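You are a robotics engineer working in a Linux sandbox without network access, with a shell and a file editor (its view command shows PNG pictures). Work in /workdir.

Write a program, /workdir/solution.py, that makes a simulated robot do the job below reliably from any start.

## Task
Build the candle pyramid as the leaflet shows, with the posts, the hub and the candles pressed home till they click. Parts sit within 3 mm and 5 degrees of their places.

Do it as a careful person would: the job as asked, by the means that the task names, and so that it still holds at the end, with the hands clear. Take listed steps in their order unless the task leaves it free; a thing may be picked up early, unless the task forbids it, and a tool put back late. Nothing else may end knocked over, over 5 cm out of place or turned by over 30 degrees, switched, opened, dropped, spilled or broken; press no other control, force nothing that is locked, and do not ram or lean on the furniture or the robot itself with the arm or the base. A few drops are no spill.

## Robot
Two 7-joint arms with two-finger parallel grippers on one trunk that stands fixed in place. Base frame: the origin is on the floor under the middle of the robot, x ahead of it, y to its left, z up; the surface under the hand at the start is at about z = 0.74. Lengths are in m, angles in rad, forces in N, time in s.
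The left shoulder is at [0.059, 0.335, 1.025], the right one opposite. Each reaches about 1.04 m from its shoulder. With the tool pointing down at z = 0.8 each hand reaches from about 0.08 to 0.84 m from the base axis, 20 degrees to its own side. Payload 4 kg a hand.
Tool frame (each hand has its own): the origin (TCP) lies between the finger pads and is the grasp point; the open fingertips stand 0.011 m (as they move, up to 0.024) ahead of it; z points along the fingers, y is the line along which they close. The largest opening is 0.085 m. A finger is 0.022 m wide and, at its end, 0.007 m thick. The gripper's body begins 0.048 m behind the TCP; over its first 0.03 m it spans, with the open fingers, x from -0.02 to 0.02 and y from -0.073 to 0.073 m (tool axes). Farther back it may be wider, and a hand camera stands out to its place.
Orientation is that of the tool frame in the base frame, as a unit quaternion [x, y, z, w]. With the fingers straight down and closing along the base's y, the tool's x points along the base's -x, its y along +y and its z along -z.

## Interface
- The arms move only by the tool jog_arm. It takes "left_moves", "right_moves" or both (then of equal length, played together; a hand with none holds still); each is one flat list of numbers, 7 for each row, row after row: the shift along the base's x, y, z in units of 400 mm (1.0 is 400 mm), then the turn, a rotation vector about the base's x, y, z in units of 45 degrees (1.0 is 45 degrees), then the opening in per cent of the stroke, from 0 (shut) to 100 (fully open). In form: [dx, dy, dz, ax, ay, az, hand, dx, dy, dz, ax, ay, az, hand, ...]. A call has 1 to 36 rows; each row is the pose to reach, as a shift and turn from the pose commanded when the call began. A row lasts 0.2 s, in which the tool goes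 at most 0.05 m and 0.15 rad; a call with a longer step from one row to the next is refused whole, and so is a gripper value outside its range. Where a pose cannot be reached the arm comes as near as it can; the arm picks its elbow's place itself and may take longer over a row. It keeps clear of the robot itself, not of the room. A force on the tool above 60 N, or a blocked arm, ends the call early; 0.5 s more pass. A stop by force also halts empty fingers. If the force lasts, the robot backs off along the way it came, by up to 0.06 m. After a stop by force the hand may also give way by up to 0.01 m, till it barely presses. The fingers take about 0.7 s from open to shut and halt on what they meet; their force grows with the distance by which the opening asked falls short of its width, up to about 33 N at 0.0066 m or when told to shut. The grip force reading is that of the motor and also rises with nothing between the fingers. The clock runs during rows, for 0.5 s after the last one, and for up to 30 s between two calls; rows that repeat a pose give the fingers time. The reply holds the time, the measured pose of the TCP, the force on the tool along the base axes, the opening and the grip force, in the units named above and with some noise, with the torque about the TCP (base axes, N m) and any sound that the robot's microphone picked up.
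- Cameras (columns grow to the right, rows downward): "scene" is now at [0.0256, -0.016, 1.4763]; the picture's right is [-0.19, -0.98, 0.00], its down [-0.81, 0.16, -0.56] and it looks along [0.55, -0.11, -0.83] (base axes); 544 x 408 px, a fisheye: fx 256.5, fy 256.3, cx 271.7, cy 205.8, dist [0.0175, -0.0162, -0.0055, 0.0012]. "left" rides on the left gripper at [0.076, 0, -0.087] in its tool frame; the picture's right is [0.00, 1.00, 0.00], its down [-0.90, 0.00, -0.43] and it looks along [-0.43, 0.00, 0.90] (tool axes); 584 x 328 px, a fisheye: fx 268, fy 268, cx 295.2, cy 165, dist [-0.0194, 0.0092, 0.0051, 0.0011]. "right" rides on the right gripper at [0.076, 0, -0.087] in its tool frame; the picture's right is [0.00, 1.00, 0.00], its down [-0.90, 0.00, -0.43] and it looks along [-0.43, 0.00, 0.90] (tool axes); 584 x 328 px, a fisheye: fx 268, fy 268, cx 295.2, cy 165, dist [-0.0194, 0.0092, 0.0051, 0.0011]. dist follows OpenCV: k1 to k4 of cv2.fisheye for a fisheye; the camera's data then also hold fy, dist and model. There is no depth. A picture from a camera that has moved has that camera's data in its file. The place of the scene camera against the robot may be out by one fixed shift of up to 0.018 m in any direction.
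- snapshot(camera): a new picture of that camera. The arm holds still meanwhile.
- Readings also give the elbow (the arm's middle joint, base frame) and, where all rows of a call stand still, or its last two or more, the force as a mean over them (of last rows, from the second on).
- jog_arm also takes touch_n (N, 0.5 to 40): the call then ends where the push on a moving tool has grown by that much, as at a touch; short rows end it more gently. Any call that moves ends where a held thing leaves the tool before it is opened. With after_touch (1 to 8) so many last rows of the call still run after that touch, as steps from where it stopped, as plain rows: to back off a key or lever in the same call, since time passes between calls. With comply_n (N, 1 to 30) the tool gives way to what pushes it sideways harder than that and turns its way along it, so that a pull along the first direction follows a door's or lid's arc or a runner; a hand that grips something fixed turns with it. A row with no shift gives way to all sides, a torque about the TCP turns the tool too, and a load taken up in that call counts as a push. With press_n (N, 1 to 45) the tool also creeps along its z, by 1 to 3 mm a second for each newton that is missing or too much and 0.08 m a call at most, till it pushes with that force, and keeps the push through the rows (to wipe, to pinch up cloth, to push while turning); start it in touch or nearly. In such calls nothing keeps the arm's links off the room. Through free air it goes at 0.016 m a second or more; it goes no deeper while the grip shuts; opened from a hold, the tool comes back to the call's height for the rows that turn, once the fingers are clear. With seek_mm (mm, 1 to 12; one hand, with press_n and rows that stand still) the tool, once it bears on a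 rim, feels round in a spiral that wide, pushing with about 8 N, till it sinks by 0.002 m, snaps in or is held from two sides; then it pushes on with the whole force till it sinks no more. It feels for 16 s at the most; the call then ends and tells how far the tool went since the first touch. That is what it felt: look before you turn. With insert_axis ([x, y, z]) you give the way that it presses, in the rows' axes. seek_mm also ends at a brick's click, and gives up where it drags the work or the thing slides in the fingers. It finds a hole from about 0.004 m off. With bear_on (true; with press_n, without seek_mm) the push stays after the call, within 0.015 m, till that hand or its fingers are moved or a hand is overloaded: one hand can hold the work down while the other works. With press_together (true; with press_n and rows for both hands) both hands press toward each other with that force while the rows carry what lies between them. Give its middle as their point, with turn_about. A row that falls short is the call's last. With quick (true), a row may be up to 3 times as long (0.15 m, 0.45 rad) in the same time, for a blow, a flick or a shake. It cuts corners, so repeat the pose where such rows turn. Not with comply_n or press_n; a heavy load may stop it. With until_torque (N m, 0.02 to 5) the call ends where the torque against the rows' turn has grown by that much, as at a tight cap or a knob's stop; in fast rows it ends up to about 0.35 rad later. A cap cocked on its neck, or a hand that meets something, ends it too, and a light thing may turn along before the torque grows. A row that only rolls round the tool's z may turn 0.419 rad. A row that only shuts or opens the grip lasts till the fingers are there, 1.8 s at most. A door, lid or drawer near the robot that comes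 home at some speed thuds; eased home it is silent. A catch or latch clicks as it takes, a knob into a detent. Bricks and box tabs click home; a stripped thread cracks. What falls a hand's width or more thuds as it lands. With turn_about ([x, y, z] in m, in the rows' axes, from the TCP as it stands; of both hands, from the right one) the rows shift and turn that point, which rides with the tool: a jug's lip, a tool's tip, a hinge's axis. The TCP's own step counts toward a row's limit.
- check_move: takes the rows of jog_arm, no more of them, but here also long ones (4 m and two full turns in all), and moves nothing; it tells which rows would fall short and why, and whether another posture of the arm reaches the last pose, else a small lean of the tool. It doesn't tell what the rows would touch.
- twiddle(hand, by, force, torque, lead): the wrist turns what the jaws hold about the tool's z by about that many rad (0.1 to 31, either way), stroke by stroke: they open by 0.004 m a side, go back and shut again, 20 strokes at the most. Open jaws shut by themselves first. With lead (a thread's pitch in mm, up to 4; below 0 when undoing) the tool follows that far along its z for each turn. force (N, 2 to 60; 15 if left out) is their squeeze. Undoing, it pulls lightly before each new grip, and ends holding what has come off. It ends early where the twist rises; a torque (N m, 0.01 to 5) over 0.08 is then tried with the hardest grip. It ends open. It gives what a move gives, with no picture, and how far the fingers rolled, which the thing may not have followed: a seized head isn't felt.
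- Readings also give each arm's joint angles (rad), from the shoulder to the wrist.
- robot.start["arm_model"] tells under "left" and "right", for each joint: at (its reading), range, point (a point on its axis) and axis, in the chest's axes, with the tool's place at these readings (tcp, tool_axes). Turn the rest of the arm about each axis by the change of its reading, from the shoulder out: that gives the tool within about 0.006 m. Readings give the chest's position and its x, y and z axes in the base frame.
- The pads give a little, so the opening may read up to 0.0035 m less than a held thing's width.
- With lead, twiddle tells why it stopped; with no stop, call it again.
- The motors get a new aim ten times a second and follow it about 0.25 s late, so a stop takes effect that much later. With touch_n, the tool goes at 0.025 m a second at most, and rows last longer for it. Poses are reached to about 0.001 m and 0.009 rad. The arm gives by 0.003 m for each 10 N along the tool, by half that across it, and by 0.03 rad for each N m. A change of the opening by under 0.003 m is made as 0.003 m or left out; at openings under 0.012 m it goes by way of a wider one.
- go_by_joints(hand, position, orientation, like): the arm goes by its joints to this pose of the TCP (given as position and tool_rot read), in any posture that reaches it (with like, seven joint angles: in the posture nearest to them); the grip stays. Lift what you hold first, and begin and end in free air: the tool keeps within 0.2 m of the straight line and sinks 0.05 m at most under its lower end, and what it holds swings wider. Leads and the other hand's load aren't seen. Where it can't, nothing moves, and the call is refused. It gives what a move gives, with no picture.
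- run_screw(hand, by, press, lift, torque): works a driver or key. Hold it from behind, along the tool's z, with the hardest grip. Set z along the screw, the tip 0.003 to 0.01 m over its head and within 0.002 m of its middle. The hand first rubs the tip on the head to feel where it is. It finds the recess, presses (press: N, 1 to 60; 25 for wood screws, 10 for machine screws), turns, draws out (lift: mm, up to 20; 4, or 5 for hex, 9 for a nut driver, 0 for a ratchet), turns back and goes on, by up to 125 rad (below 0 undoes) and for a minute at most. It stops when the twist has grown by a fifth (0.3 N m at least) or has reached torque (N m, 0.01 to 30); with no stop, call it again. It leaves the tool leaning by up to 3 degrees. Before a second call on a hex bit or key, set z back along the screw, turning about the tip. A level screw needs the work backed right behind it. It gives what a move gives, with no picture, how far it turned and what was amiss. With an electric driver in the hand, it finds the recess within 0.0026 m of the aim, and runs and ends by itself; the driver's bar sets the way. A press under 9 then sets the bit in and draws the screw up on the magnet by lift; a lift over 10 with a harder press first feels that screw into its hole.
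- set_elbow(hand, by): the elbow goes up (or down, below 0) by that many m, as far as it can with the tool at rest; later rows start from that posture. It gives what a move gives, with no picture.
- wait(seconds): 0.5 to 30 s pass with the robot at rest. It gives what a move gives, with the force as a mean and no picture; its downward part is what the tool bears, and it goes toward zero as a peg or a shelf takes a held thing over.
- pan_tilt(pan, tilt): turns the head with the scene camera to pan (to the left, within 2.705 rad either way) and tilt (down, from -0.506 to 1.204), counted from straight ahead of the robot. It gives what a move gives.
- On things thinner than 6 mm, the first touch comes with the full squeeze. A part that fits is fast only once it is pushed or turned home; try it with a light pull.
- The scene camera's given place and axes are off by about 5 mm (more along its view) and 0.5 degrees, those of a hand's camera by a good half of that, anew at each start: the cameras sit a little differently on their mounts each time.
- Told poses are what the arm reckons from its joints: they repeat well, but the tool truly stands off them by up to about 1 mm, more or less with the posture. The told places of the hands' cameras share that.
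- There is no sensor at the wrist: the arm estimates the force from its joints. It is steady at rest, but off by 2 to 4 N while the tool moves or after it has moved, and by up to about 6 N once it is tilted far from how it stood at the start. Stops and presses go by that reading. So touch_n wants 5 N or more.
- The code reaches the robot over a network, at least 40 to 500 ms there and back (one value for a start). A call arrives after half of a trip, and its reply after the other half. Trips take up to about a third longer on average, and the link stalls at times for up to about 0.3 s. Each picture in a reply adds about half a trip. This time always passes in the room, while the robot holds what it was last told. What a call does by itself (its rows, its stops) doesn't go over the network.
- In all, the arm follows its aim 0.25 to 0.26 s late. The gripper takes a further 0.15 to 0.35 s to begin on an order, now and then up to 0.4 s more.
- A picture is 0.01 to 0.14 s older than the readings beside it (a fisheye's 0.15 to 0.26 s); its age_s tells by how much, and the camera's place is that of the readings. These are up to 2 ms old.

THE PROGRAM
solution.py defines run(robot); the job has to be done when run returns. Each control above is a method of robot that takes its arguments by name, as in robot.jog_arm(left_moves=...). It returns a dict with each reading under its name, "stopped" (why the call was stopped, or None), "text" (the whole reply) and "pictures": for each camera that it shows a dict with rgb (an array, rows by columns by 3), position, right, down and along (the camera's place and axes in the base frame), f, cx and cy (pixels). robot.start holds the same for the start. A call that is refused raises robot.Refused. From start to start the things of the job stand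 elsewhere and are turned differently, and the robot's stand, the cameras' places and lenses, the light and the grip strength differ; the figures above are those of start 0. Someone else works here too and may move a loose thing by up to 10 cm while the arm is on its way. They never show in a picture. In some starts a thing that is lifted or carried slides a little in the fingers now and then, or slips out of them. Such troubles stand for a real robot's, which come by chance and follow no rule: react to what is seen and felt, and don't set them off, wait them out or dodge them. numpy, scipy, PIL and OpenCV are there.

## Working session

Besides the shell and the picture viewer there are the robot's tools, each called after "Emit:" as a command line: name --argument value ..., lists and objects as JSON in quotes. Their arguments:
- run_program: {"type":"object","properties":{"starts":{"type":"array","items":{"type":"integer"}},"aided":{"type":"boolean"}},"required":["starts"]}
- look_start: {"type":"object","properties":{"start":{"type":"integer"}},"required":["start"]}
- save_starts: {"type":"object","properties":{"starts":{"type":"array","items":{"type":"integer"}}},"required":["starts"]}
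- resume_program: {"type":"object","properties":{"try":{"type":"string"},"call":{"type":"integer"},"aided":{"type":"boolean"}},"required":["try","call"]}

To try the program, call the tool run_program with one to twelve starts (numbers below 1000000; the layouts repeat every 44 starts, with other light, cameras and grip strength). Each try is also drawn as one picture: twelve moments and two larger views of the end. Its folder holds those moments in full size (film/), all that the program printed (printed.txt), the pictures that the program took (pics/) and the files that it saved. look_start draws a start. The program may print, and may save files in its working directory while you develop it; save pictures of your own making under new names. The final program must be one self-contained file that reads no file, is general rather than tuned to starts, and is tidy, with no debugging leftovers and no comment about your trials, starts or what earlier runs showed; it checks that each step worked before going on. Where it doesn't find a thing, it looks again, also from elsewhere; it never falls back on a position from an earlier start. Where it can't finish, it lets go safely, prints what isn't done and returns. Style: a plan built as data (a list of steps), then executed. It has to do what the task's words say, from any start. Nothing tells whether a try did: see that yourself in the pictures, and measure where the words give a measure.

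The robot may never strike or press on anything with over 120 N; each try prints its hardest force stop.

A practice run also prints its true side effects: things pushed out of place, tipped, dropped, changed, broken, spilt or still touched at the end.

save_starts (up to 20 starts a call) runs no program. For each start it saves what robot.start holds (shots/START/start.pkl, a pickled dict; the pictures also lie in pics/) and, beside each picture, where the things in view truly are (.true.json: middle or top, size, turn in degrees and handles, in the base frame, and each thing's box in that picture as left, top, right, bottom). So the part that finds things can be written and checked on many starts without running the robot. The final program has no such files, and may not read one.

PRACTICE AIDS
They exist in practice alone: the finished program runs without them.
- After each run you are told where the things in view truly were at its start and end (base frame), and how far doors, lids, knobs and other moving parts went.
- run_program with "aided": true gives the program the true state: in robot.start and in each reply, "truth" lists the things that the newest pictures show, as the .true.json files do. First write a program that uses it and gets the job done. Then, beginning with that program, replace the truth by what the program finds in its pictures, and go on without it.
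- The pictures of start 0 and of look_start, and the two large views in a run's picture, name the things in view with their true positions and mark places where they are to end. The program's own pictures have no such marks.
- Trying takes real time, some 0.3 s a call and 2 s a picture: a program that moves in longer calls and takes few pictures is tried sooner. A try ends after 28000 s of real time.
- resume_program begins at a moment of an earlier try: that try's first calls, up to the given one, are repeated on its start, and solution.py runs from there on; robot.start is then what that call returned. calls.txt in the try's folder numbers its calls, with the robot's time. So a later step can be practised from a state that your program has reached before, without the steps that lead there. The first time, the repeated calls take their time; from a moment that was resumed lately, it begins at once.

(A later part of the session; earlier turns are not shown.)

```bash
cd /workdir; cat dev/src/25_parts.py dev/src/27_gripper.py; cut -c1-200 dev/src/29_colours.py; cat dev/src/30_view.py dev/src/40_fit.py
```

```text
# ---------------------------------------------------------------- the kit

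POST_SEATS = [(68, 0), (-68, 0)]
CUP_SEATS = polar(78, np.array([54, 126, 234, 306]) * DEG)
RING_SEATS = polar(31, np.array([30, 150, 270]) * DEG)
VANE_RADIUS = 28
BASE_TOP = 24
STAGE_TOP = 26
HUB_TOP = 18.2


def base_shape():
    shape = Shape(4).turned([(100, 0), (100, 16.5), (98.3, 20.5), (95.5, 23), (92, BASE_TOP)], BROWN)
    shape.step = 2
    shape.hole(circle(3.9), BASE_TOP)
    for at in POST_SEATS:
        shape.hole(circle(5.1, at), BASE_TOP)
    for at in CUP_SEATS:
        shape.turned([(14.5, BASE_TOP), (14.5, 26.5), (10.6, 26.5), (10.6, 37.5)], BRASS, at, under=False)
        shape.hole(circle(7.3, at), 37.5)
    return shape


def spindle_shape():
    shape = Shape().turned([(1.5, 0), (3.5, 3), (3.5, 20)], BRASS)
    shape.turned([(46.7, 20), (46.7, STAGE_TOP)], PALE)
    shape.turned([(6.5, STAGE_TOP), (6.5, 120), (3.8, 124.5)], PALE, under=False)
    shape.turned([(3.8, 124.5), (3.8, 190.5), (2.8, 191), (2.8, 198.5), (1, 203)], BRASS, under=False)
    for at in RING_SEATS:
        shape.turned([(13.8, STAGE_TOP), (13.8, 32)], PALE, at, under=False).hole(circle(10.7, at), 32, PALE)
    return shape


def snowman_shape():
    shape = Shape().turned([(8.5, 0), (10, 2), (10, 8)], PALE)
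    shape.ball(11.5, 17.7, WHITE).ball(9, 34.2, WHITE).ball(7, 47.4, WHITE, 55)
    shape.turned([(6.6, 41), (6.6, 44)], RED)
    return shape.turned([(8.3, 52.7), (8.3, 54.2), (4.9, 54.2), (4.9, 63)], BLACK)


def tree_shape():
    shape = Shape().turned([(8.5, 0), (10, 2), (10, 8)], PALE)
    tiers = [(12, 8.2), (5.7, 21.2), (10.4, 21.2), (5, 34), (8.2, 34), (4.3, 47), (6.2, 47), (0.5, 60.4)]
    return shape.turned(tiers, GREEN)


def post_shape():
    return Shape().turned([(3.5, 0), (5, 1.5), (5, 13), (10, 13), (10, 29), (6.8, 36), (9.4, 52), (7.2, 126.5),
                           (10, 132.5), (10, 148.2), (4, 148.2), (4, 161), (1.5, 165)], PALE)


def beam_shape():
    shape = Shape(3).prism(rectangle(-85, 85, -13, 13), 0, 12, BROWN)
    for at in POST_SEATS + [(0, 0)]:
        shape.hole(circle(4.6, at), 12)
    return shape


def candle_shape():
    return Shape().turned([(5.3, 0), (6.9, 2), (6.9, 65.3), (1.8, 74)], RED)


def hub_shape():
    shape = Shape().turned([(37.6, 0), (37.6, HUB_TOP)], BROWN)
    shape.turned([(7.6, HUB_TOP), (7.6, 33), (1, 36)], BRASS, under=False)
    mouth = level(rectangle(VANE_RADIUS - 3.6, VANE_RADIUS + 3.6, -3.6, 3.6), 0)
    for k in range(6):
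        shape.hole(carry(spin(k * 60 * DEG), mouth)[:, :2], HUB_TOP)
    return shape


def vane_shape():
    """Its origin is where the peg leaves the root block; the blade points along x."""
    shape = Shape(1.5).prism(rectangle(-5.8, 28.8, -6, 6), 0, 12, PALE)
    square = rectangle(-3.3, 3.3, -3.3, 3.3)
    shape.prism(square, -11.8, 0, PALE).prism(square, -13.3, -11.8, PALE, foot=square * 0.7)
    half = [(25, 9.4), (82.9, 21.3), (86.3, 19.8), (89.4, 16.7), (90.5, 12.9)]
    blade = np.array([(x, -y) for x, y in half] + half[::-1])
    return shape.prism(blade, -0.8, 0.8, PALE, frame((0, 0, 6), (31.5 * DEG, 0, 0)))


def rack_shape(length, width, height=20):
    return Shape(3).prism(rectangle(-length / 2, length / 2, -width / 2, width / 2), 0, height, PALE)


def leaflet_shape():
    """A folded card; its origin is the middle of its front foot, and it leans back along x."""
    sheet = rectangle(0, 1, -215, 215)
    shape = Shape(6).prism(sheet, 0, 308, WHITE, spin(28 * DEG, 1))
    return shape.prism(sheet, 0, 308, WHITE, frame((289, 0, 0), (0, -28 * DEG, 0)))


# ---------------------------------------------------------------- the gripper, in its tool frame

FULL_OPENING = 0.085
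TIP_CLOSED = 24 * MM


@lru_cache(maxsize=None)
def finger_shape(opening_mm):
    """Both fingers and the palm."""
    gap_side = opening_mm / 2
    tip = np.sqrt(57.15 ** 2 - (gap_side - 4.9) ** 2) - 33
    pad = np.array([(0, 0), (0, -38), (14, -38), (14, -9), (7.5, 0)]) + (gap_side, tip)
    links = np.array([(gap_side + 1, tip - 37), (6, -75), (72, -88), (gap_side + 36, tip - 44)])
    across = frame(rotvec=np.ones(3) * 120 * DEG / np.sqrt(3))
    shape = Shape(50)
    for side in (across, spin(np.pi) @ across):
        shape.prism(pad, -11, 11, BLACK, side).prism(links, -19, 19, BLACK, side)
    return shape.prism(np.array([(-22, -48), (-40, -70), (-40, -90), (40, -90), (40, -70), (22, -48)]),
                       -20, 20, BLACK, across)


@lru_cache(maxsize=None)
def wrist_shape():
    """What lies behind the palm: housing, cameras and wrist."""
    octagon = polar(1.08, (np.arange(8) + 0.5) * 45 * DEG)
    shape = Shape(50).prism(octagon * 39, -150, -80, BLACK).prism(octagon * 50, -360, -150, BLACK)
    shape.prism(rectangle(30, 100, -17, 17), -122, -80, BLACK)
    shape.prism(rectangle(-60, -30, -24, 24), -128, -86, BLACK)
    return shape.prism(rectangle(-75, 75, -48, 48), -186, -148, BLACK)


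# ---------------------------------------------------------------- colours

# Each row: colour, weight, then mean and deviation of warmth, greenness and lightness against the mat.
COLOUR_TABLE = np.array([
    (MAT, 2.85, 0.00, 0.00, -0.03, 0.035, 0.021, 0.22),
    (MAT, 0.02, 0.17, -0.01, -0.89, 0.055, 0.048, 0.66),
    (MAT, 0.13, -0.00, 0.05, -1.00, 0.050, 0.034, 0.34),
    (PALE, 0.47, 0.60, -0.13, 0.38, 0.078, 0.022, 0.26),
    (PALE, 0.29, 0.80, -0.10, -0.08, 0.097, 0.025, 0.27),
    (PALE, 0.68, 0.46, -0.15, 0.73, 0.071, 0.020, 0.20),
    (PALE, 0.07, 0.74, -0.05, -0.87, 0.35, 0.045, 0.50),
    (BROWN, 0.06, 1.04, -0.28, -1.34, 0.45, 0.13, 0.51),
    (BROWN, 0.82, 0.90, -0.31, 0.05, 0.13, 0.024, 0.21),
    (BROWN, 0.11, 1.20, -0.29, -0.68, 0.14, 0.036, 0.39),
    (BRASS, 0.12, 1.42, 0.12, -0.29, 0.15, 0.061, 0.34),
    (BRASS, 0.15, 2.01, 0.24, -0.96, 0.26, 0.11, 0.35),
    (BRASS, 0.13, 1.00, 0.02, 0.22, 0.17, 0.053, 0.32),
    (BRASS, 0.10, 1.68, -0.19, -1.54, 0.42, 0.20, 0.41),
    (RED, 0.20, 1.04, -0.35, -0.32, 0.32, 0.16, 0.47),
    (RED, 0.30, 1.81, -0.79, -0.98, 0.25, 0.15, 0.36),
    (GREEN, 0.11, -0.12, 0.52, -1.02, 0.072, 0.065, 0.28),
    (GREEN, 0.03, 0.19, 0.17, -0.58, 0.17, 0.13, 0.50),
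    (GREEN, 0.25, -0.07, 0.37, -0.53, 0.051, 0.072, 0.26),
    (WHITE, 0.06, 0.34, -0.20, -0.10, 0.14, 0.083, 0.30),
    (WHITE, 0.44, 0.19, -0.19, 0.56, 0.041, 0.023, 0.24),
    (BLACK, 0.13, 0.19, -0.19, -2.00, 0.11, 0.050, 0.30),
    (BLACK, 0.41, 0.15, -0.20, -1.14, 0.078, 0.038, 0.34),
    (BLACK, 0.06, 0.42, -0.18, -0.67, 0.36, 0.039, 0.46),
])
TINT_LOW, TINT_STEP, TINT_CELLS = np.array([-1.0, -1.6, -3.0]), np.array([0.04, 0.025, 0.2]), (90, 100, 24)


def tints(rgb):
    """Warmth, greenness and lightness of each pixel, counted from those of the mat."""
    red, green, blue = np.log(rgb + 6).transpose(2, 0, 1)
    tint = np.stack([red - blue, green - (red + blue) / 2, (red + green + blue) / 3], -1)
    some = tint[::4, ::4].reshape(-1, 3)
    mat = some[(np.abs(some - (-0.2, 0.2, 4.6)) < (0.22, 0.09, 0.8)).all(1)]
    return tint - (np.median(mat, 0) if len(mat) > 50 else (-0.2, 0.2, 4.6))


@lru_cache(maxsize=None)
def colour_lookup():
    cells = np.indices(TINT_CELLS).reshape(3, -1).T * TINT_STEP + TINT_LOW
    density = np.zeros((8, len(cells)))
    for colour, weight, *numbers in COLOUR_TABLE:
        mean, deviation = np.reshape(numbers, (2, 3))
        density[int(colour)] += weight / deviation.prod() * (1 + norm((cells - mean) / deviation) ** 2 / 8) ** -5.5
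    return (255 * density / (density.sum(0) + 0.01)).astype(np.uint8)


def colour_chances(rgb):
    """For each colour a picture of how likely the pixels are to have it, from 0 to 255."""
    cells = np.rint((tints(rgb) - TINT_LOW) / TINT_STEP).astype(int)
    return np.take(colour_lookup(), np.ravel_multi_index(cells.transpose(2, 0, 1), TINT_CELLS, mode="clip"), 1)


# ---------------------------------------------------------------- pictures

class View:
    """One picture of a fisheye camera, with the hand that took it."""

    def __init__(self, picture, hand=None, fingers=None):
        axes = np.column_stack([picture["right"], picture["down"], picture["along"]])
        self.told = frame(picture["position"], Rotation.from_matrix(axes).as_rotvec())
        self.hand, self.fingers = hand, fingers
        self.focal = np.array([picture["f"], picture["fy"]])
        self.centre = np.array([picture["cx"], picture["cy"]])
        self.dist = np.array(picture["dist"])
        self.rgb = cv2.GaussianBlur(picture["rgb"].astype(np.float32), (0, 0), 0.6)
        self.size = np.array(self.rgb.shape[1::-1])
        self.colours = colour_chances(self.rgb)

    @property
    def pose(self):
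        return self.told @ self.hand.mount_error

    def project(self, points):
        local = carry(inverse(self.pose), points)
        radius = np.hypot(local[..., 0], local[..., 1]) + 1e-12
        angle = np.minimum(np.arctan2(radius, local[..., 2]), 1.4)
        bent = angle * np.polyval([*self.dist[::-1], 1], angle * angle)
        return local[..., :2] * (bent / radius)[..., None] * self.focal + self.centre

    def covers(self, pixels, margin=3):
        inside = ((pixels > margin) & (pixels < self.size - 1 - margin)).all(-1)
        return inside & (norm((pixels - self.centre) / self.focal) < 1.02)

    @staticmethod
    def sample(image, pixels):
        grid = pixels.astype(np.float32).reshape(-1, pixels.shape[-2], 2)
        values = cv2.remap(image, grid, None, cv2.INTER_LINEAR, borderMode=cv2.BORDER_REPLICATE)
        return values.reshape(pixels.shape[:-1] + image.shape[2:])

    def chance(self, colour, pixels):
        return self.sample(self.colours[colour], pixels) / np.float32(255)


# ---------------------------------------------------------------- fitting outlines to pictures

class Body:
    """A thing with a shape and a pose; it may ride on a hand or on another body."""

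    def __init__(self, name, shape, pose):
        self.name, self.shape = name, shape
        self.carrier, self.local = None, pose
        self.support = 0.0      # the share of its outline that the last fit found
        self.contrast = 0.0     # how well that outline parts its colour from other colours
        self.seen = 0           # how many points of its outline were in sight
        self.spread = None      # the last fit's covariance, about its origin, in base axes

    @property
    def pose(self):
        return self.local if self.carrier is None else self.carrier.pose @ self.local

    @pose.setter
    def pose(self, pose):
        self.local = pose if self.carrier is None else inverse(self.carrier.pose) @ pose

    def ride_on(self, carrier):
        pose, self.carrier = self.pose, carrier
        self.pose = pose

    def points(self):
        return carry(self.pose, self.shape.skin)


def visible_outline(body, view, others):
    """The outline of a body as far as a view shows it."""
    eye = view.pose[:3, 3]
    rows = body.shape.outline(carry(inverse(body.pose), eye))
    rotation = body.pose[:3, :3].T
    points, tangents, outs = carry(body.pose, rows[:, :3]), rows[:, 3:6] @ rotation, rows[:, 6:9] @ rotation
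    pixels = view.project(points)
    probes = points + rows[:, 11:14] @ rotation * 0.4 * MM
    keep = view.covers(pixels) & (norm(np.cross(tangents, unit(eye - points))) > 0.3)
    for other in [body, view.fingers] + [b for b in others if b is not body]:
        if keep.any() and other is not None and may_hide(other, probes[keep], eye):
            back = inverse(other.pose)
            keep[keep] = ~other.shape.hides(carry(back, probes[keep]), carry(back, eye))
    points, pixels = points[keep], pixels[keep]
    along = view.project(points + tangents[keep] * 0.1 * MM) - pixels
    normals = unit(along[:, ::-1] * (1, -1))
    outward = view.project(points + outs[keep] * 0.1 * MM) - pixels
    normals *= np.where((outward * normals).sum(1) < 0, -1, 1)[:, None]
    return points, pixels, normals, rows[keep, 9].astype(int), rows[keep, 10] > 0


def may_hide(body, points, eye):
    """Whether any line from the eye to a point comes near the body."""
    skin = body.shape.skin
    low, high = skin.min(0), skin.max(0)
    middle = carry(body.pose, (low + high) / 2) - eye
    rays = points - eye
    t = np.clip(rays @ middle / (rays * rays).sum(1), 0, 1)
    return (norm(rays * t[:, None] - middle) < norm(high - low) / 2 + 2 * MM).any()


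def edge_candidates(view, pixels, normals, colours, boundary, reach):
    """For each outline point the three likeliest edges along its normal: offsets, merits, colour steps."""
    offsets = np.arange(-reach - 2.5, reach + 2.6, 0.5)
    lines = pixels[:, None] + normals[:, None] * offsets[:, None]
    side = normals[:, None, ::-1] * (0.8, -0.8)
    rgb = (view.sample(view.rgb, lines + side) + view.sample(view.rgb, lines - side)) / 2
    step = norm(rgb[:, 6:-2] - rgb[:, 2:-6])
    light = rgb.sum(2)
    own = (1.5 - 1.7 * light / (light.max(1, keepdims=True) + 1)).clip(0, 1)
    for colour in np.unique(colours[colours != HOLE]):
        own[colours == colour] = view.chance(colour, lines[colours == colour])
    inner, outer = own[:, :-8], own[:, 8:]
    match = np.where(boundary[:, None], inner * (1 - 0.7 * outer), 0.3 * inner * outer)
    merit = step / (step + 25) * (0.12 + 0.88 * match)
    left, middle, right = step[:, :-2], step[:, 1:-1], step[:, 2:]
    merit = np.where((middle > left) & (middle >= right) & (middle > 7), merit[:, 1:-1], 0)
    exact = offsets[5:-5] + 0.25 * (left - right) / np.minimum(left - 2 * middle + right, -1e-6)
    best = np.argsort(-merit, 1)[:, :3]
    return [np.take_along_axis(a, best, 1) for a in (exact, merit, (inner - outer)[:, 1:-1])]


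def pixel_rates(view, points, pixels, normals):
    """How far outline points move along their normals in the picture as they move in space."""
    moved = view.project(points[:, None] + np.eye(3) * 0.1 * MM) - pixels[:, None]
    return (moved * normals[:, None]).sum(2) / (0.1 * MM)


def motion_rates(rates, points, about):
    """The same for a shift and a turn in the frame about."""
    axes = about[:3, :3]
    return np.hstack([rates @ axes, np.cross(points - about[:3, 3], rates) @ axes])


def fit(freedoms, views, others=(), reaches=(8, 4, 2), mount=None):
    """Moves bodies till their outlines lie on the pictures' edges.

    freedoms maps each body to (a frame, six standard deviations of its shift
    and turn in that frame).  With mount (six deviations) the camera's place
    on the hand is fitted as well.
    """
    bodies = list(freedoms)
    scene = bodies + [b for b in others if b not in freedoms]
    starts = [b.pose for b in bodies]
    hand = views[0].hand
    mount_start = hand.mount_error
    scale = np.concatenate([freedoms[b][1] for b in bodies] + ([] if mount is None else [mount]))
    state = np.zeros(len(scale))
    for reach in reaches:
        blocks = []
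        for i, body in enumerate(bodies):
            for view in views:
                points, pixels, normals, colours, boundary = visible_outline(body, view, scene)
                if len(points) < 3:
                    continue
                rates = pixel_rates(view, points, pixels, normals)
                rows = np.zeros((len(points), len(scale)))
                rows[:, 6 * i:6 * i + 6] = motion_rates(rates, points, freedoms[body][0])
                if mount is not None:
                    rows[:, -6:] = -motion_rates(rates, points, view.pose)
                found = edge_candidates(view, pixels, normals, colours, boundary, reach)
                blocks.append((rows * scale, *found, boundary, np.full(len(points), i)))
        if not blocks:
            for body in bodies:
                body.support = body.contrast = body.seen = 0
            return
        rows, offsets, merits, steps, boundary, owner = (np.concatenate(c) for c in zip(*blocks))
        change = np.zeros(len(scale))
        for width in np.geomspace(max(reach / 2, 0.7), max(reach / 6, 0.5), 6):
            misses = offsets - (rows @ change)[:, None]
            likely = merits * np.exp(-0.5 * (misses / width) ** 2)
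            total = likely.sum(1) + 1e-9
            weights = total / (total + 0.15) / max(width, 1.0) ** 2
            normal = rows.T @ (rows * weights[:, None]) + np.eye(len(scale))
            pull = rows.T @ (weights * (likely * misses).sum(1) / total) - state - change
            change += np.linalg.solve(normal, pull)
        state += change
        for i, body in enumerate(bodies):
            about, move = freedoms[body][0], (state * scale)[6 * i:6 * i + 6]
            body.pose = about @ frame(move[:3], move[3:]) @ inverse(about) @ starts[i]
        if mount is not None:
            hand.mount_error = mount_start @ frame((state * scale)[-6:-3], (state * scale)[-3:])
    near = np.exp(-0.5 * ((offsets - (rows @ change)[:, None]) / 0.8) ** 2) * (merits > 0)
    covariance = np.linalg.inv(normal) * np.outer(scale, scale)
    for i, body in enumerate(bodies):
        mine = (owner == i) & boundary
        body.seen = int(mine.sum())
        body.support = near.max(1)[mine].sum() / max(body.seen, 1)
        body.contrast = (near * steps.clip(0)).max(1)[mine].sum() / max(body.seen, 1)
        body.spread = covariance[6 * i:6 * i + 6, 6 * i:6 * i + 6]


def resting(body, shift=5 * MM, turn=5 * DEG, rise=1 * MM, tilt=0.2 * DEG):
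    """The freedom of a thing that stands on something level."""
    return frame(body.pose[:3, 3]), np.array([shift, shift, rise, tilt, tilt, turn])
```

```bash
cd /workdir; cat dev/src/50_hand.py dev/src/60_room.py
```

```text
# ---------------------------------------------------------------- arms

UPPER_ARM, FOREARM, WRIST_TO_TCP, FULL_REACH = 0.42, 0.314, 0.3095, 0.715
CAMERA_IN_TOOL = frame((0.075, 0, -0.086), (-0.349, -0.349, 1.542))


def line(start, end, step=0.04, turn_step=0.12, winding=0):
    """Poses from start to end; the tool's heading makes so many extra full turns on the way."""
    def split(pose):
        tilt = np.cross(-UP, pose[:3, 2])
        tilt = unit(tilt) * np.arctan2(norm(tilt), -pose[2, 2])
        return tilt, heading(frame(rotvec=-tilt) @ pose @ spin(np.pi, 1))
    (tilt0, yaw0), (tilt1, yaw1) = split(start), split(end)
    shift, yaw = end[:3, 3] - start[:3, 3], wrap(yaw1 - yaw0) + 2 * np.pi * winding
    count = int(np.ceil(max(norm(shift) / step, (abs(yaw) + norm(tilt1 - tilt0)) / turn_step, 1)))
    return [frame(start[:3, 3] + shift * t, tilt0 + (tilt1 - tilt0) * t) @ tool_down(yaw0 + yaw * t)
            for t in np.arange(1, count + 1) / count]


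class Hand:
    """One arm with its gripper and its camera."""

    def __init__(self, robot, side):
        self.robot, self.side = robot, side
        self.sign = 1 if side == "left" else -1
        self.shoulder = np.add(robot.start["chest position"], (0.059, 0.335 * self.sign, 0))
        self.mount_error = np.eye(4)
        self.grip = FULL_OPENING
        self.load = None
        self.read(robot.start)

    def read(self, reply):
        def mine(name):
            return np.array(reply[f"{self.side}_{name}"])
        self.pose = frame(mine("position"), Rotation.from_quat(mine("tool_rot")).as_rotvec())
        self.opening, self.force = float(mine("opening")), mine("ft_force")
        self.joints, self.elbow = mine("joint angles"), mine("elbow")
        return reply

    def rows(self, poses):
        return [float(number) for pose in poses
                for number in (*(pose[:3, 3] - self.pose[:3, 3]) / 0.4, *turn_between(self.pose, pose) / (45 * DEG),
                               np.clip(100 * self.grip / FULL_OPENING, 0, 100))]

    def play(self, poses, **options):
        reply = self.read(self.robot.jog_arm(**{f"{self.side}_moves": self.rows(poses)}, **options))
        dev_move(self, poses, options, reply)  #DEV
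        return reply

    def follow(self, poses, **options):
        """Goes through the poses and comes to rest at the last."""
        poses = list(poses) + [poses[-1]] * 2
        while poses:
            some, poses = poses[:24], poses[24:]
            stopped = self.play(some, **options)["stopped"]
            distance, angle = gap(self.pose, some[-1])
            if stopped or distance > 6 * MM or angle > 2.5 * DEG:
                raise Trouble(f"the {self.side} hand did not get there ({stopped or 'out of reach'})")

    def glide(self, pose, step=0.02, **options):
        self.follow(line(self.pose, pose, step), **options)

        self.grip = opening
        self.play([self.pose] * 2)

    def look(self):
        reply = self.robot.snapshot(camera=self.side)
        DEV["truth"] = reply.get("truth")  #DEV
        picture = reply["pictures"][self.side]
        view = View(picture, self, Body("fingers", finger_shape(round(self.opening / MM)), self.pose))
        dev_view(view, picture)  #DEV
        return view

    def posture(self, pose):
        """With the elbow up: the arm's stretch, the elbow, the wrist's bend and its roll (0 to a full turn)."""
        wrist = carry(pose, (0, 0, -WRIST_TO_TCP))
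        stretch, way = norm(wrist - self.shoulder), unit(wrist - self.shoulder)
        cosine = np.clip((UPPER_ARM ** 2 + stretch ** 2 - FOREARM ** 2) / (2 * UPPER_ARM * stretch), -1, 1)
        elbow = self.shoulder + UPPER_ARM * (cosine * way + np.sqrt(1 - cosine ** 2) * unit(UP - way * way[2]))
        x, y, z = unit(wrist - elbow) @ pose[:3, :3]
        return stretch, elbow, np.arccos(z), np.arctan2(-y, -x) % (2 * np.pi)

    def strain(self, pose):
        """How near a pose is to the arm's limits; 1 or more is out of reach."""
        stretch, _, bend, roll = self.posture(pose)
        ahead = carry(pose, (0, 0, -WRIST_TO_TCP))[0] - self.shoulder[0]
        margins = ((FULL_REACH - stretch) / 0.08, (stretch - 0.31) / 0.06, (ahead - 0.05) / 0.1,
                   (1.98 - bend) / 0.25, (bend - 0.3) / 0.3, (min(roll, 2 * np.pi - roll) - 0.4) / 0.5)
        return max(1 - min(margins), 0)

    def reaches(self, pose):
        stretch, _, bend, _ = self.posture(pose)
        return 0.29 < stretch < FULL_REACH + 8 * MM and 0.22 < bend < 2.02

    def can_follow(self, poses):
        """Whether the arm reaches the poses without winding its wrist to the stop."""
        true_roll = np.pi - self.sign * self.joints[6]
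        rolls = np.unwrap([true_roll] + [self.posture(pose)[3] for pose in [self.pose] + poses])[1:]
        wound = np.abs(rolls - np.pi)
        return wound.max() < max(np.pi - 0.3, wound[0] + 0.05) and wound[-1] < np.pi and all(map(self.reaches, poses))


# ---------------------------------------------------------------- keeping clear

def distance_outside(blocks, points):
    return min((points @ planes[:, :3].T - planes[:, 3]).max(1).min(initial=0.05) for planes in blocks)


class Room:
    """The things that a hand has to keep clear of."""

    def __init__(self, bodies, floor):
        self.points = np.vstack([body.points() for body in bodies])
        self.tree = cKDTree(self.points)
        self.floor = floor

    def clearance(self, pose, opening):
        """The room left at the finger pads, at the rest of the hand, and above the table."""
        fingers, wrist = finger_shape(round(opening / MM)), wrist_shape()
        local = carry(inverse(pose), self.points)
        near = local[(np.abs(local - (0.01, 0, -0.17)) < (0.125, 0.115, 0.23)).all(1)]
        return (distance_outside(fingers.blocks[0:4:2], near),
                distance_outside(fingers.blocks[1:4:2] + fingers.blocks[4:] + wrist.blocks, near),
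                carry(pose, np.vstack([fingers.corners, wrist.corners]))[:, 2].min() - self.floor)

    def crowding(self, pose, opening):
        """A cost for how tightly the hand stands at its work."""
        pads, rest, table = self.clearance(pose, opening)
        if pads < 1 * MM or rest < 4 * MM or table < 0.5 * MM:
            return np.inf
        return 2 * max(1 - pads / (6 * MM), 0) ** 2 + 3 * max(1 - rest / (25 * MM), 0) ** 2

    def leeway(self, hand, pose):
        """The least room left around a hand and its load."""
        least = min(self.clearance(pose, hand.grip if hand.load is None else hand.opening))
        if hand.load is None:
            return least
        points = carry(pose @ hand.load.local, hand.load.shape.skin[::2])
        nearest = self.tree.query(points, distance_upper_bound=0.05)[0].min() - 2 * MM
        return min(least, nearest, points[:, 2].min() - self.floor)

    def route(self, hand, goal):
        """Poses that take a hand to a goal, over and around what stands in the way."""
        start = hand.pose
        ends = [(end, self.leeway(hand, end) - 2 * MM) for end in (start, goal)]

        def is_clear(poses):
            for pose in poses[2::3] + poses[1::3] + poses[::3]:
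                allowed = [room + 0.1 * norm(pose[:2, 3] - end[:2, 3]) + 0.005 * gap(pose, end)[1] for end, room in ends]
                if self.leeway(hand, pose) < min(0.022, *allowed):
                    return False
            return True

        def exits(end):
            inward, tilt = unit((hand.shoulder - end[:3, 3]) * (1, 1, 0)), np.cross(-UP, end[:3, 2])
            sideways = [0 * UP, -unit(end[:3, 2] * (1, 1, 0)) * 0.06, inward * 0.07, inward * 0.17]
            poses = [frame(end[:3, 3] + aside + UP * rise, -tilt * upright) @ placed(end, 0 * UP)
                     for rise in (0, 0.04, 0.09, 0.15, 0.22, 0.3) for aside in sideways for upright in (0, 0.7)]
            return [pose for pose in poses if hand.reaches(pose) or gap(pose, end)[0] < MM]

        ups, overs = exits(start), exits(goal)
        can_leave = lru_cache(None)(lambda i: is_clear(line(start, ups[i], 0.012)))
        can_enter = lru_cache(None)(lambda j: is_clear(line(overs[j], goal, 0.012)))
        lengths = [(norm(np.diff([p[:3, 3] for p in (start, up, over, goal)], axis=0)) @ (1, 1.3, 1), i, j)
                   for i, up in enumerate(ups) for j, over in enumerate(overs)]
        for _, i, j in sorted(lengths):
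            if can_leave(i) and can_enter(j):
                up, over = ups[i], overs[j]
                for winding in (0, 1, -1):
                    way = line(start, up, 0.03) + [up] + line(up, over, winding=winding) + [over] + line(over, goal, 0.03)
                    if hand.can_follow(way):
                        if is_clear(line(up, over, 0.02, 0.1, winding)):
                            return way
                        break
        raise Trouble(f"there is no free way for the {hand.side} hand")
```

```bash
cd /workdir; cat dev/p1.py; cat dev/build.py dev/lib.py dev/logs.py dev/data0.py
```

```text
Kind = namedtuple("Kind", "shape grip_at width spins pitches entry")
ROUND = np.arange(24) * 15 * DEG
KINDS = {
    "spindle": Kind(spindle_shape(), (0, 0, 175), 8, ROUND, (0, 15, 30), 16),
    "snowman": Kind(snowman_shape(), (0, 0, 48), 18, ROUND, (10, 20, 30), 8),
    "tree": Kind(tree_shape(), (0, 0, 42), 20, ROUND, (10, 20, 30), 8),
    "post": Kind(post_shape(), (0, 0, 150), 20, ROUND, (0, 15,30), 13),
    "beam": Kind(beam_shape(), (0, 0, 25.5), 26, (0, np.pi), (0,15,-15), 55),
    "candle": Kind(candle_shape(), (0, 0, 68), 14, ROUND, (0, 15), 14),
    "hub": Kind(hub_shape(), (0, 0, 44.5), 17, ROUND, (0,15), 15),
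    "vane": Kind(vane_shape(), (13, 0, 27), 12, (0,), (0, 12, -12, 24), 13),
}
NAMES={'pyramid base':'base','stage spindle':'spindle','snowman':'snowman','fir tree':'tree','cross beam':'beam','wooden vane':'vane','turned post':'post','vane hub':'hub','red candle':'candle'}
class Scene:
    def __init__(s, robot):
        s.robot=robot; s.hands=[Hand(robot,'left'),Hand(robot,'right')]; s.bodies=[]; s.floor=0.74; DEV['scene']=s
    def named(s,n): return [b for b in s.bodies if b.name==n]
    def room(s,hand,*without):
        other=[h for h in s.hands if h is not hand][0]
        return Room([b for b in s.bodies if b not in without and b is not hand.load]+[Body('arm',wrist_shape(),other.pose)],s.floor)
    def travel(s,hand,pose): hand.follow(s.room(hand).route(hand,pose))
    def park(s,hand):
        goal=placed(tool_down(hand.sign*60*DEG),(0.36,hand.sign*0.56,1.08))
        if gap(hand.pose,goal)[0]>0.01: s.travel(hand,goal)
    def use(s,hand):
        for h in s.hands:
            if h is not hand: s.park(h)
        dz=hand.posture(hand.pose)[1][2]-hand.elbow[2]
        if dz>0.02: hand.read(s.robot.set_elbow(hand=hand.side,by=float(dz))); note('elbow',dz,hand.posture(hand.pose)[1][2]-hand.elbow[2])
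def aim_at(point,yaw,pitch,dist):
    t=tool_down(yaw,pitch); c=t@CAMERA_IN_TOOL
    return placed(t,np.array(point)-c[:3,2]*dist-c[:3,3])
def view_pose(s,hand,point,yaw,pitch,dist):
    room=s.room(hand)
    o=sorted((abs(dy)/40+abs(dp)/15+abs(dd)/.05,dy,dp,dd) for dy in range(-180,180,15) for dp in (0,10,-10,20,-20,-30,-40) for dd in (0,.04,-.04,.08))
    for _,dy,dp,dd in o:
        p=aim_at(point,yaw+dy*DEG,pitch+dp*DEG,dist+dd)
        if hand.strain(p)<0.8 and room.leeway(hand,p)>0.025: note('view',dy,dp,dd); return p
def truth(name):
    return [(t['centre'],t['yaw'],t['tilt'],t['foot_top_z']) for t in DEV['truth'] if NAMES.get(t['name'])==name]
def plan(s,part,seats):
    k=KINDS[part.name]; best=(np.inf,)
    for hand in s.hands:
        room=s.room(hand,part); room=Room([b for b in s.bodies if b is not part],s.floor)
        for flip,pitch in [(f,p) for f in ((0,np.pi) if part.name=='vane' else (0,)) for p in k.pitches]:
            g=frame(np.array(k.grip_at)*MM)@tool_down(flip,pitch*DEG)
            def cheapest(poses,opening):
                top=(np.inf,None)
                for c,i in sorted((hand.strain(shifted(p,UP*(k.entry+22)*MM))**2*4+lean(p@spin(np.pi,0))*0.5+norm(p[:2,3]-hand.shoulder[:2])+0.1*abs(hand.posture(p)[3]-np.pi),i) for i,p in enumerate(poses) if max(hand.strain(p),hand.strain(shifted(p,UP*(k.entry+22)*MM)))<1):
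                    if c>=top[0]: break
                    c+=max(room.crowding(poses[i],opening),room.crowding(shifted(poses[i],UP*0.03),opening))
                    if c<top[0]: top=(c,i)
                return top
            picks=[part.pose@spin(a)@g for a in k.spins]; goals=[(j,seat@spin(a)@g) for j,seat in enumerate(seats) for a in k.spins]
            c2,j=cheapest([p for _,p in goals],(k.width+10)*MM)
            for extra,pen in ((22,0),(14,0.5),(8,1.5)):
                c1,i=cheapest(picks,(k.width+extra)*MM)
                if c1+c2+pen+flip/4<best[0]: best=(c1+c2+pen+flip/4,hand,inverse(part.pose)@picks[i],(k.width+extra)*MM,*goals[j],pitch)
    if not np.isfinite(best[0]): raise Trouble('no grasp '+part.name)
    note('plan',part.name,best[0],best[1].side,'pitch',best[-1],'open',best[3]*1000)
    return best[1:-1]
def report(tag,b,before): note(tag,b.name,diff(before,b.pose),'sup',b.support,b.contrast,b.seen,'sd',np.sqrt(np.diag(b.spread))*[1000,1000,1000,57,57,57]); dev_state(tag+' '+b.name)
def pick(s,part,seats):
    k=KINDS[part.name]; hand,grasp,opening,j,goal=plan(s,part,seats); s.use(hand); hand.grip=opening
    pre=part.pose@grasp@frame((0,0,-0.055)); s.travel(hand,pre); V=[hand.look()]
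    if part.name=='vane':
        hand.glide(pre@frame((0,0.04,-0.02))); V.append(hand.look()); hand.glide(pre@frame((0,-0.04,-0.02))); V.append(hand.look())
    b=part.pose
    fr=(frame(carry(part.pose,(0.03,0,0))),np.array([4*MM]*3+[6*DEG]*3)) if part.name=='vane' else resting(part,tilt=1*DEG if part.name in('spindle','post','candle') else .2*DEG,turn=3*DEG if part.name in ('beam','hub','spindle') else 1e-4)
    fit({part:fr},V,s.bodies); report('pre',part,b)
    hand.glide(part.pose@grasp@frame((0,0,-0.04))); hand.glide(part.pose@grasp,touch_n=10); hand.set_grip(0)
    part.ride_on(hand); hand.load=part; part.local=inverse(grasp)
    hand.glide(shifted(hand.pose,UP*0.035),0.01)
    return hand,j,goal
def onto(part,seat):
    k=KINDS[part.name]
    return min((seat@spin(a) for a in (k.spins if len(k.spins)<5 else [heading(inverse(seat)@part.pose)])),key=lambda p:gap(p,part.pose)[1])
def held(hand): return hand.pose,np.array([1.5*MM,.4*MM,1.5*MM,.4*DEG,2*DEG,.5*DEG])
def place(s,part,host,seats,click,host_fr,side=0):
    k=KINDS[part.name]; hand,j,goal=pick(s,part,[host.pose@x for x in seats]); seat=seats.pop(j)
    at=lambda h:shifted(onto(part,host.pose@seat),UP*h*MM)@inverse(part.local)
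    s.travel(hand,shifted(goal,UP*(k.entry+22)*MM))
    V=[]
    if side:
        p=hand.pose
        for y in (side,-side): hand.glide(p@frame((0,y,0))); V.append(hand.look())
        b=host.pose; fit({host:host_fr(host)},V,s.bodies,reaches=(5,3,2)); report('host',host,b)
        b=part.pose; fit({part:held(hand)},V[-1:],s.bodies,reaches=(5,3,2)); report('held',part,b)
        hand.glide(at(k.entry+10))
    else:
        for h in (k.entry+22,k.entry+8):
            hand.glide(at(h)); V=[hand.look()]; b,c=part.pose,host.pose
            fit({part:held(hand),host:host_fr(host)},V,s.bodies,reaches=(5,3,2)); report('host',host,c); report('held',part,b)
    hand.glide(at(k.entry+4)); hand.glide(at(k.entry+4))
    hand.play(line(hand.pose,at(-8),0.002)[:36],touch_n=6); note('TOUCH',part.name,diff(onto(part,host.pose@seat),part.pose))
    if click:
        for f in (10,20,30,45):
            r=hand.play([hand.pose]*6,press_n=f,insert_axis=[0,0,-1]); note('PRESS',f,diff(onto(part,host.pose@seat),part.pose))
            if 'click' in r['text']: break
    hand.set_grip((k.width+10)*MM); hand.load=None; part.ride_on(host); part.pose=onto(part,host.pose@seat)
    hand.glide(shifted(hand.pose,UP*0.06)); hand.look(); dev_state('after '+part.name); note('TRUTH',truth(part.name)[:3],'model',show(part.pose))
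def turn(s,hand,rotor,angle):
    k=KINDS[rotor.name]; best=(np.inf,)
    for hand,pitch in [(h,p) for h in s.hands for p in (0,10,20,30)]:
        for a in ROUND:
            g=rotor.pose@frame(np.array(k.grip_at)*MM)@spin(a)@tool_down(0,pitch*DEG); ab=frame(rotor.pose[:3,3])
            arc=[ab@spin(t)@inverse(ab)@g for t in np.linspace(0,angle,int(abs(angle)/0.1)+2)]
            c=max(hand.strain(p) for p in arc)+pitch/100
            if c<best[0]: best=(c,arc,hand)
    hand=best[2]; arc=best[1]; s.use(hand); hand.grip=0.035; note('turn',angle/DEG,best[0])
    s.travel(hand,shifted(arc[0],UP*0.07)); hand.glide(arc[0],touch_n=10); hand.set_grip(0); hand.follow(arc[1:]); hand.set_grip(0.035)
    rotor.pose=ab@spin(angle)@inverse(ab)@rotor.pose; hand.glide(shifted(hand.pose,UP*0.07)); hand.look(); note('TRUTH',truth(rotor.name),show(rotor.pose))
def run(robot):
    try: go(robot)
    finally: dev_save()
def go(robot):
    s=Scene(robot); B=s.bodies
    def add(n,x,y,z=0.74,yaw=0,shape=None): B.append(Body(n,shape or KINDS[n].shape,frame((x,y,z),(0,0,yaw*DEG)))); return B[-1]
    base=add('base',.5976,-.113,yaw=97.8,shape=base_shape()); spindle=add('spindle',.772,.177,yaw=-163); add('snowman',.412,.009); add('tree',.424,.243); add('tree',.382,.122)
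    beam=add('beam',.351,-.116,yaw=88); add('post',.61,.27,.745); add('post',.61,.215,.745); hub=add('hub',.513,.103,yaw=173)
    for i in range(4): add('candle',.498-i*.003,.35-i*.045,.744)
    add('rack',.609,.177,yaw=90,shape=rack_shape(250,70)); add('rack',.493,.283,yaw=86.5,shape=rack_shape(175,44)); add('rack',.382,-.34,yaw=90,shape=rack_shape(170,51)); add('rack',.53,-.335,yaw=90,shape=rack_shape(170,51))
    add('leaflet',.753,-.183,yaw=-1.2,shape=leaflet_shape()); add('vane',.381,-.40,.762)
    for x,y,yaw in ((.618,-.307,-131),(.48,-.531,-70),(.391,-.516,-86),(.683,-.462,-140)):
        P=spin(yaw*DEG)@spin(10.7*DEG,1)@spin(-31.6*DEG,0); add('vane',0,0).pose=placed(P,np.array([x,y,.747])-P[:3,:3]@np.array([42,0,2])*MM)
    for hand in s.hands:
        s.use(hand); V=[]
        for yaw,pitch,d in ((20,0,.3),(80,10,.24),(140,-5,.2),(200,-15,.22),(260,0,.27)):
            s.travel(hand,view_pose(s,hand,carry(base.pose,(0,0,.024)),hand.sign*yaw*DEG,pitch*DEG,d)); V.append(hand.look())
        b=base.pose; fit({base:resting(base,rise=.01*MM)},V,B,mount=np.array([3*MM]*3+[.3*DEG]*3)); report('cal',base,b); note('mount',diff(np.eye(4),hand.mount_error))
    flat=lambda b:resting(b,shift=1.5*MM,turn=1*DEG,rise=.2*MM,tilt=.05*DEG)
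    top=lambda b:(b.pose,np.array([.5*MM,.5*MM,.5*MM,1.5*DEG,1.5*DEG,5*DEG]))
    hubf=lambda b:(b.pose,np.array([1.5*MM,1.5*MM,1*MM,.7*DEG,.7*DEG,8*DEG]))
    S=lambda pts,z:[frame(np.array([*p,z])*MM) for p in pts]
    place(s,spindle,base,S([(0,0)],10),False,flat,0.0)
    hand=s.hands[0]; V=[]
    for yaw in (30,110):
        s.travel(hand,view_pose(s,hand,carry(spindle.pose,(0,0,.1)),yaw*DEG,15*DEG,.24)); V.append(hand.look())
    res=[]
    for a in range(0,120,10):
        c=Body('s',spindle.shape,spindle.pose@spin(a*DEG)); fit({c:(c.pose,np.array([.5*MM,.5*MM,4*MM,2*DEG,2*DEG,5*DEG]))},V,[base]); res.append((c.support,a,c))
    c=max(res)[2]; b=spindle.pose; spindle.pose=c.pose; note('spindle',diff(b,c.pose),c.support)
    rings=S(RING_SEATS,22)
    for p in s.named('tree')+s.named('snowman'):
        a=min((wrap(150*DEG-heading(spindle.pose)-np.arctan2(r[1,3],r[0,3])) for r in rings),key=abs)
        if abs(a)>40*DEG: turn(s,hand,spindle,a)
        place(s,p,spindle,rings,False,top)
    seats=S(POST_SEATS,11)
    for p in s.named('post'): place(s,p,base,seats,True,flat)
    DEV['s']=s
    place(s,beam,base,S([(0,0)],160),False,flat,0.035)
    seats=S(CUP_SEATS,24)
    for p in s.named('candle'): place(s,p,base,seats,True,flat)
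    place(s,hub,base,S([(0,0)],198),True,flat,0.06)
    seats=[spin(k*60*DEG)@frame((VANE_RADIUS*MM,0,.020)) for k in range(6)]
    for p in s.named('vane'):
        try: plan(s,p,[hub.pose@x for x in seats])
        except Trouble: turn(s,s.hands[1],hub,60*DEG)
        place(s,p,hub,seats,False,hubf)
import glob,sys,re
fs=sorted(glob.glob('/workdir/dev/src/*.py'))
s=''.join(open(f).read() for f in fs)
if len(sys.argv)>1 and sys.argv[1]=='final':
    s=''.join(l for l in s.splitlines(True) if not l.rstrip().endswith('#DEV'))
elif len(sys.argv)>1: s+=''.join(open(f).read() for f in sys.argv[1:])
s=s.rstrip('\n')+'\n'
compile(s,'solution.py','exec'); open('/workdir/solution.py','w').write(s); print(s.count('\n'),'lines')
import glob,pickle,sys,time,json,os
_src=''.join(open(f).read() for f in sorted(glob.glob(os.path.dirname(os.path.abspath(__file__))+'/src/*.py')))
open('/tmp/_sol.py','w').write(_src)
exec(compile(_src,'/tmp/_sol.py','exec'))
np.set_printoptions(suppress=True,linewidth=200,precision=2)
if 'colour_chances' not in globals():
    def colour_chances(rgb): return np.full((8,)+rgb.shape[:2],200,np.uint8)
class FakeHand:
    def __init__(s,e=np.zeros(6)): s.mount_error=frame(e[:3],e[3:])
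def draw(view,bodies,others=(),scale=4,pad=14,box=None):
    out=[visible_outline(b,view,list(bodies)+list(others)) for b in bodies]
    px=np.vstack([o[1] for o in out]); bd=np.concatenate([o[4] for o in out])
    if box is None:
        if not len(px): return np.zeros((10,10,3),np.uint8)
        lo=np.maximum(px.min(0)-pad,0).astype(int); hi=np.minimum(px.max(0)+pad,view.size).astype(int)
    else: lo,hi=np.array(box[:2]),np.array(box[2:])
    im=cv2.resize((255*(view.rgb[lo[1]:hi[1],lo[0]:hi[0],::-1]/255)**0.8).astype(np.uint8),None,fx=scale,fy=scale,interpolation=cv2.INTER_CUBIC)
    for p,b in zip((px-lo+0.5)*scale-0.5,bd): cv2.circle(im,tuple((p*16).round().astype(int)),14 if scale>2 else 8,(255,0,255) if b else (255,255,0),-1,cv2.LINE_AA,4)
    return im
def sheet(ims,out,width=1700):
    rows=[[]]
    for a in ims:
        if sum(b.shape[1]+3 for b in rows[-1])+a.shape[1]>width and rows[-1]: rows.append([])
        rows[-1].append(a)
    R=[]
    for r in rows:
        h=max(a.shape[0] for a in r); R.append(np.hstack([np.pad(a,((0,h-a.shape[0]+3),(0,3),(0,0))) for a in r]))
    w=max(a.shape[1] for a in R); cv2.imwrite(out,np.vstack([np.pad(a,((0,0),(0,w-a.shape[1]),(0,0))) for a in R]))
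def shapefit(make,params,free,groups,rounds=5,reach=3):
    """groups: list of (body, views, freedom fn). Gauss-Newton on shape parameters and poses."""
    from scipy.spatial import cKDTree
    params=dict(params)
    for it in range(rounds):
        sh=make(**params); alts=[make(**{**params,k:params[k]+0.3}) for k in free]
        n=len(free)+6*len(groups); H=np.zeros((n,n)); g=np.zeros(n); H[:len(free),:len(free)]+=np.eye(len(free))*0.3
        for gi,(b,views,fr) in enumerate(groups):
            b.shape=sh; fit({b:fr(b)},views,reaches=(reach,2)); about,sig=fr(b); o=len(free)+6*gi
            H[o:o+6,o:o+6]+=np.diag(1/sig**2)
            for v in views:
                P,px,nm,col,bd=visible_outline(b,v,[])
                if len(P)<3: continue
                J=np.zeros((len(P),n)); J[:,o:o+6]=motion_rates(pixel_rates(v,P,px,nm),P,about); ok=np.ones(len(P),bool)
                for k,a in enumerate(alts):
                    P2,px2,nm2,_,_=visible_outline(Body('',a,b.pose),v,[])
                    d,j=cKDTree(np.c_[P2,nm2*0.002]).query(np.c_[P,nm*0.002]); ok&=d<0.0018
                    J[:,k]=((px2[j]-px)*(nm+nm2[j])/2).sum(1)/0.3
                off,mer,_=edge_candidates(v,px,nm,col,bd,reach)
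                wd=max(0.7,reach/2*0.7**it); lk=mer*np.exp(-0.5*(off/wd)**2); t=lk.sum(1)+1e-9; w=t/(t+0.15)*ok; r=(lk*off).sum(1)/t
                H+=J.T@(J*w[:,None]); g+=J.T@(w*r)
        d=np.linalg.solve(H,g)
        for k,x in zip(free,d): params[k]+=float(np.clip(x*1.3,-1.5,1.5))
    sd=np.sqrt(np.diag(np.linalg.inv(H)))
    print(', '.join(f'{k}={params[k]:.2f}({s:.2f})' for k,s in zip(free,sd)),'support',[round(g[0].support,2) for g in groups])
    for b,views,fr in groups: b.shape=make(**params); fit({b:fr(b)},views,reaches=(2,2))
    return params
from lib import *
import glob
def shape_of(name,cache={}):
    if name not in cache:
        f=globals().get(name.replace(' ','_')+'_shape'); cache[name]=(KINDS[name].shape if 'KINDS' in globals() and name in KINDS else f() if f and name!='rack' else None)
    return cache[name]
def load(run):
    d=run if os.path.isdir(str(run)) else glob.glob(f'/workdir/runs/{int(run):03d}_*')[0]
    L=pickle.load(open(d+'/log.pkl','rb'))
    for p in L:
        if p['rgb'].ndim<3: p['rgb']=cv2.imdecode(p['rgb'],1)
    return L
class H:
    def __init__(s,m): s.mount_error=m
def view_of(p,hand=None):
    v=View(p,hand or H(p.get('mount',np.eye(4))),Body('f',finger_shape(round(p['opening']/MM)),p['tool']) if 'tool' in p else None); v.pic=p; return v
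def bodies_of(p): return [Body(n,shape_of(n),P) for n,P in p.get('bodies',[]) if shape_of(n)]
if __name__=='__main__':
    # logs.py run scale idx[:name|:full] ...
    L=load(sys.argv[1]); ims=[]
    if len(sys.argv)==2: print([(i,p['hand'][0],p['tag']) for i,p in enumerate(L)]); sys.exit()
    for a in sys.argv[3:]:
        i,*n=a.split(':'); p=L[int(i)]; v=view_of(p); B=bodies_of(p); sc=float(sys.argv[2])
        if n and n[0]=='raw': box=[int(x) for x in n[1].split(',')] if len(n)>1 else (0,0,584,328); im=cv2.resize(p['rgb'][box[1]:box[3],box[0]:box[2],::-1],None,fx=sc,fy=sc,interpolation=cv2.INTER_CUBIC)
        else: im=draw(v,[b for b in B if not n or n[0]=='all' or b.name in n[0].split(',')],B,scale=sc,box=[int(x) for x in n[1].split(',')] if len(n)>1 else None if n else (0,0,584,328))
        cv2.putText(im,f"{i} {p['tag']}",(3,12),0,0.45,(0,255,255),1); ims.append(im)
    sheet(ims,'/workdir/v/a.png',1760)
from label import *
SH=dict(base=base_shape(),spindle=spindle_shape(),snowman=snowman_shape(),tree=tree_shape(),post=post_shape(),beam=beam_shape(),candle=candle_shape(),hub=hub_shape(),vane=vane_shape())
KIND={'pyramid base':'base','stage spindle':'spindle','snowman':'snowman','fir tree':'tree','cross beam':'beam','wooden vane':'vane','turned post':'post','vane hub':'hub','red candle':'candle'}
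def truth_body(t):
    k=KIND[t['name']]; c=np.array(t['centre'])
    if k=='vane':
        if 28<t['tilt']<36: P=spin(t['yaw']*DEG)@spin(10.7*DEG,1)@spin(-31.6*DEG,0)
        elif t['tilt']<4: P=spin(t['yaw']*DEG)
        else: return None
        return Body(k,SH[k],placed(P,c-P[:3,:3]@np.array([42,0,2])*MM))
    return Body(k,SH[k],frame((c[0],c[1],t['foot_top_z'][0]),(0,0,t['yaw']*DEG)))
def start_truth(n):
    T={}
    for f in glob.glob(f'../shots/{n}/pics/*.true.json'):
        for t in json.load(open(f))['things']: T[(t['name'],tuple(t['centre']))]=t
    return list(T.values())
def mount_of(s,side):
    m=s['arm_model'][side]; R=np.array(s['chest axes']).T@np.array(m['tool_axes']).T
    T=frame(s[side+'_position'],Rotation.from_matrix(R).as_rotvec()); return T,inverse(T)@View(s['pictures'][side]).told
```

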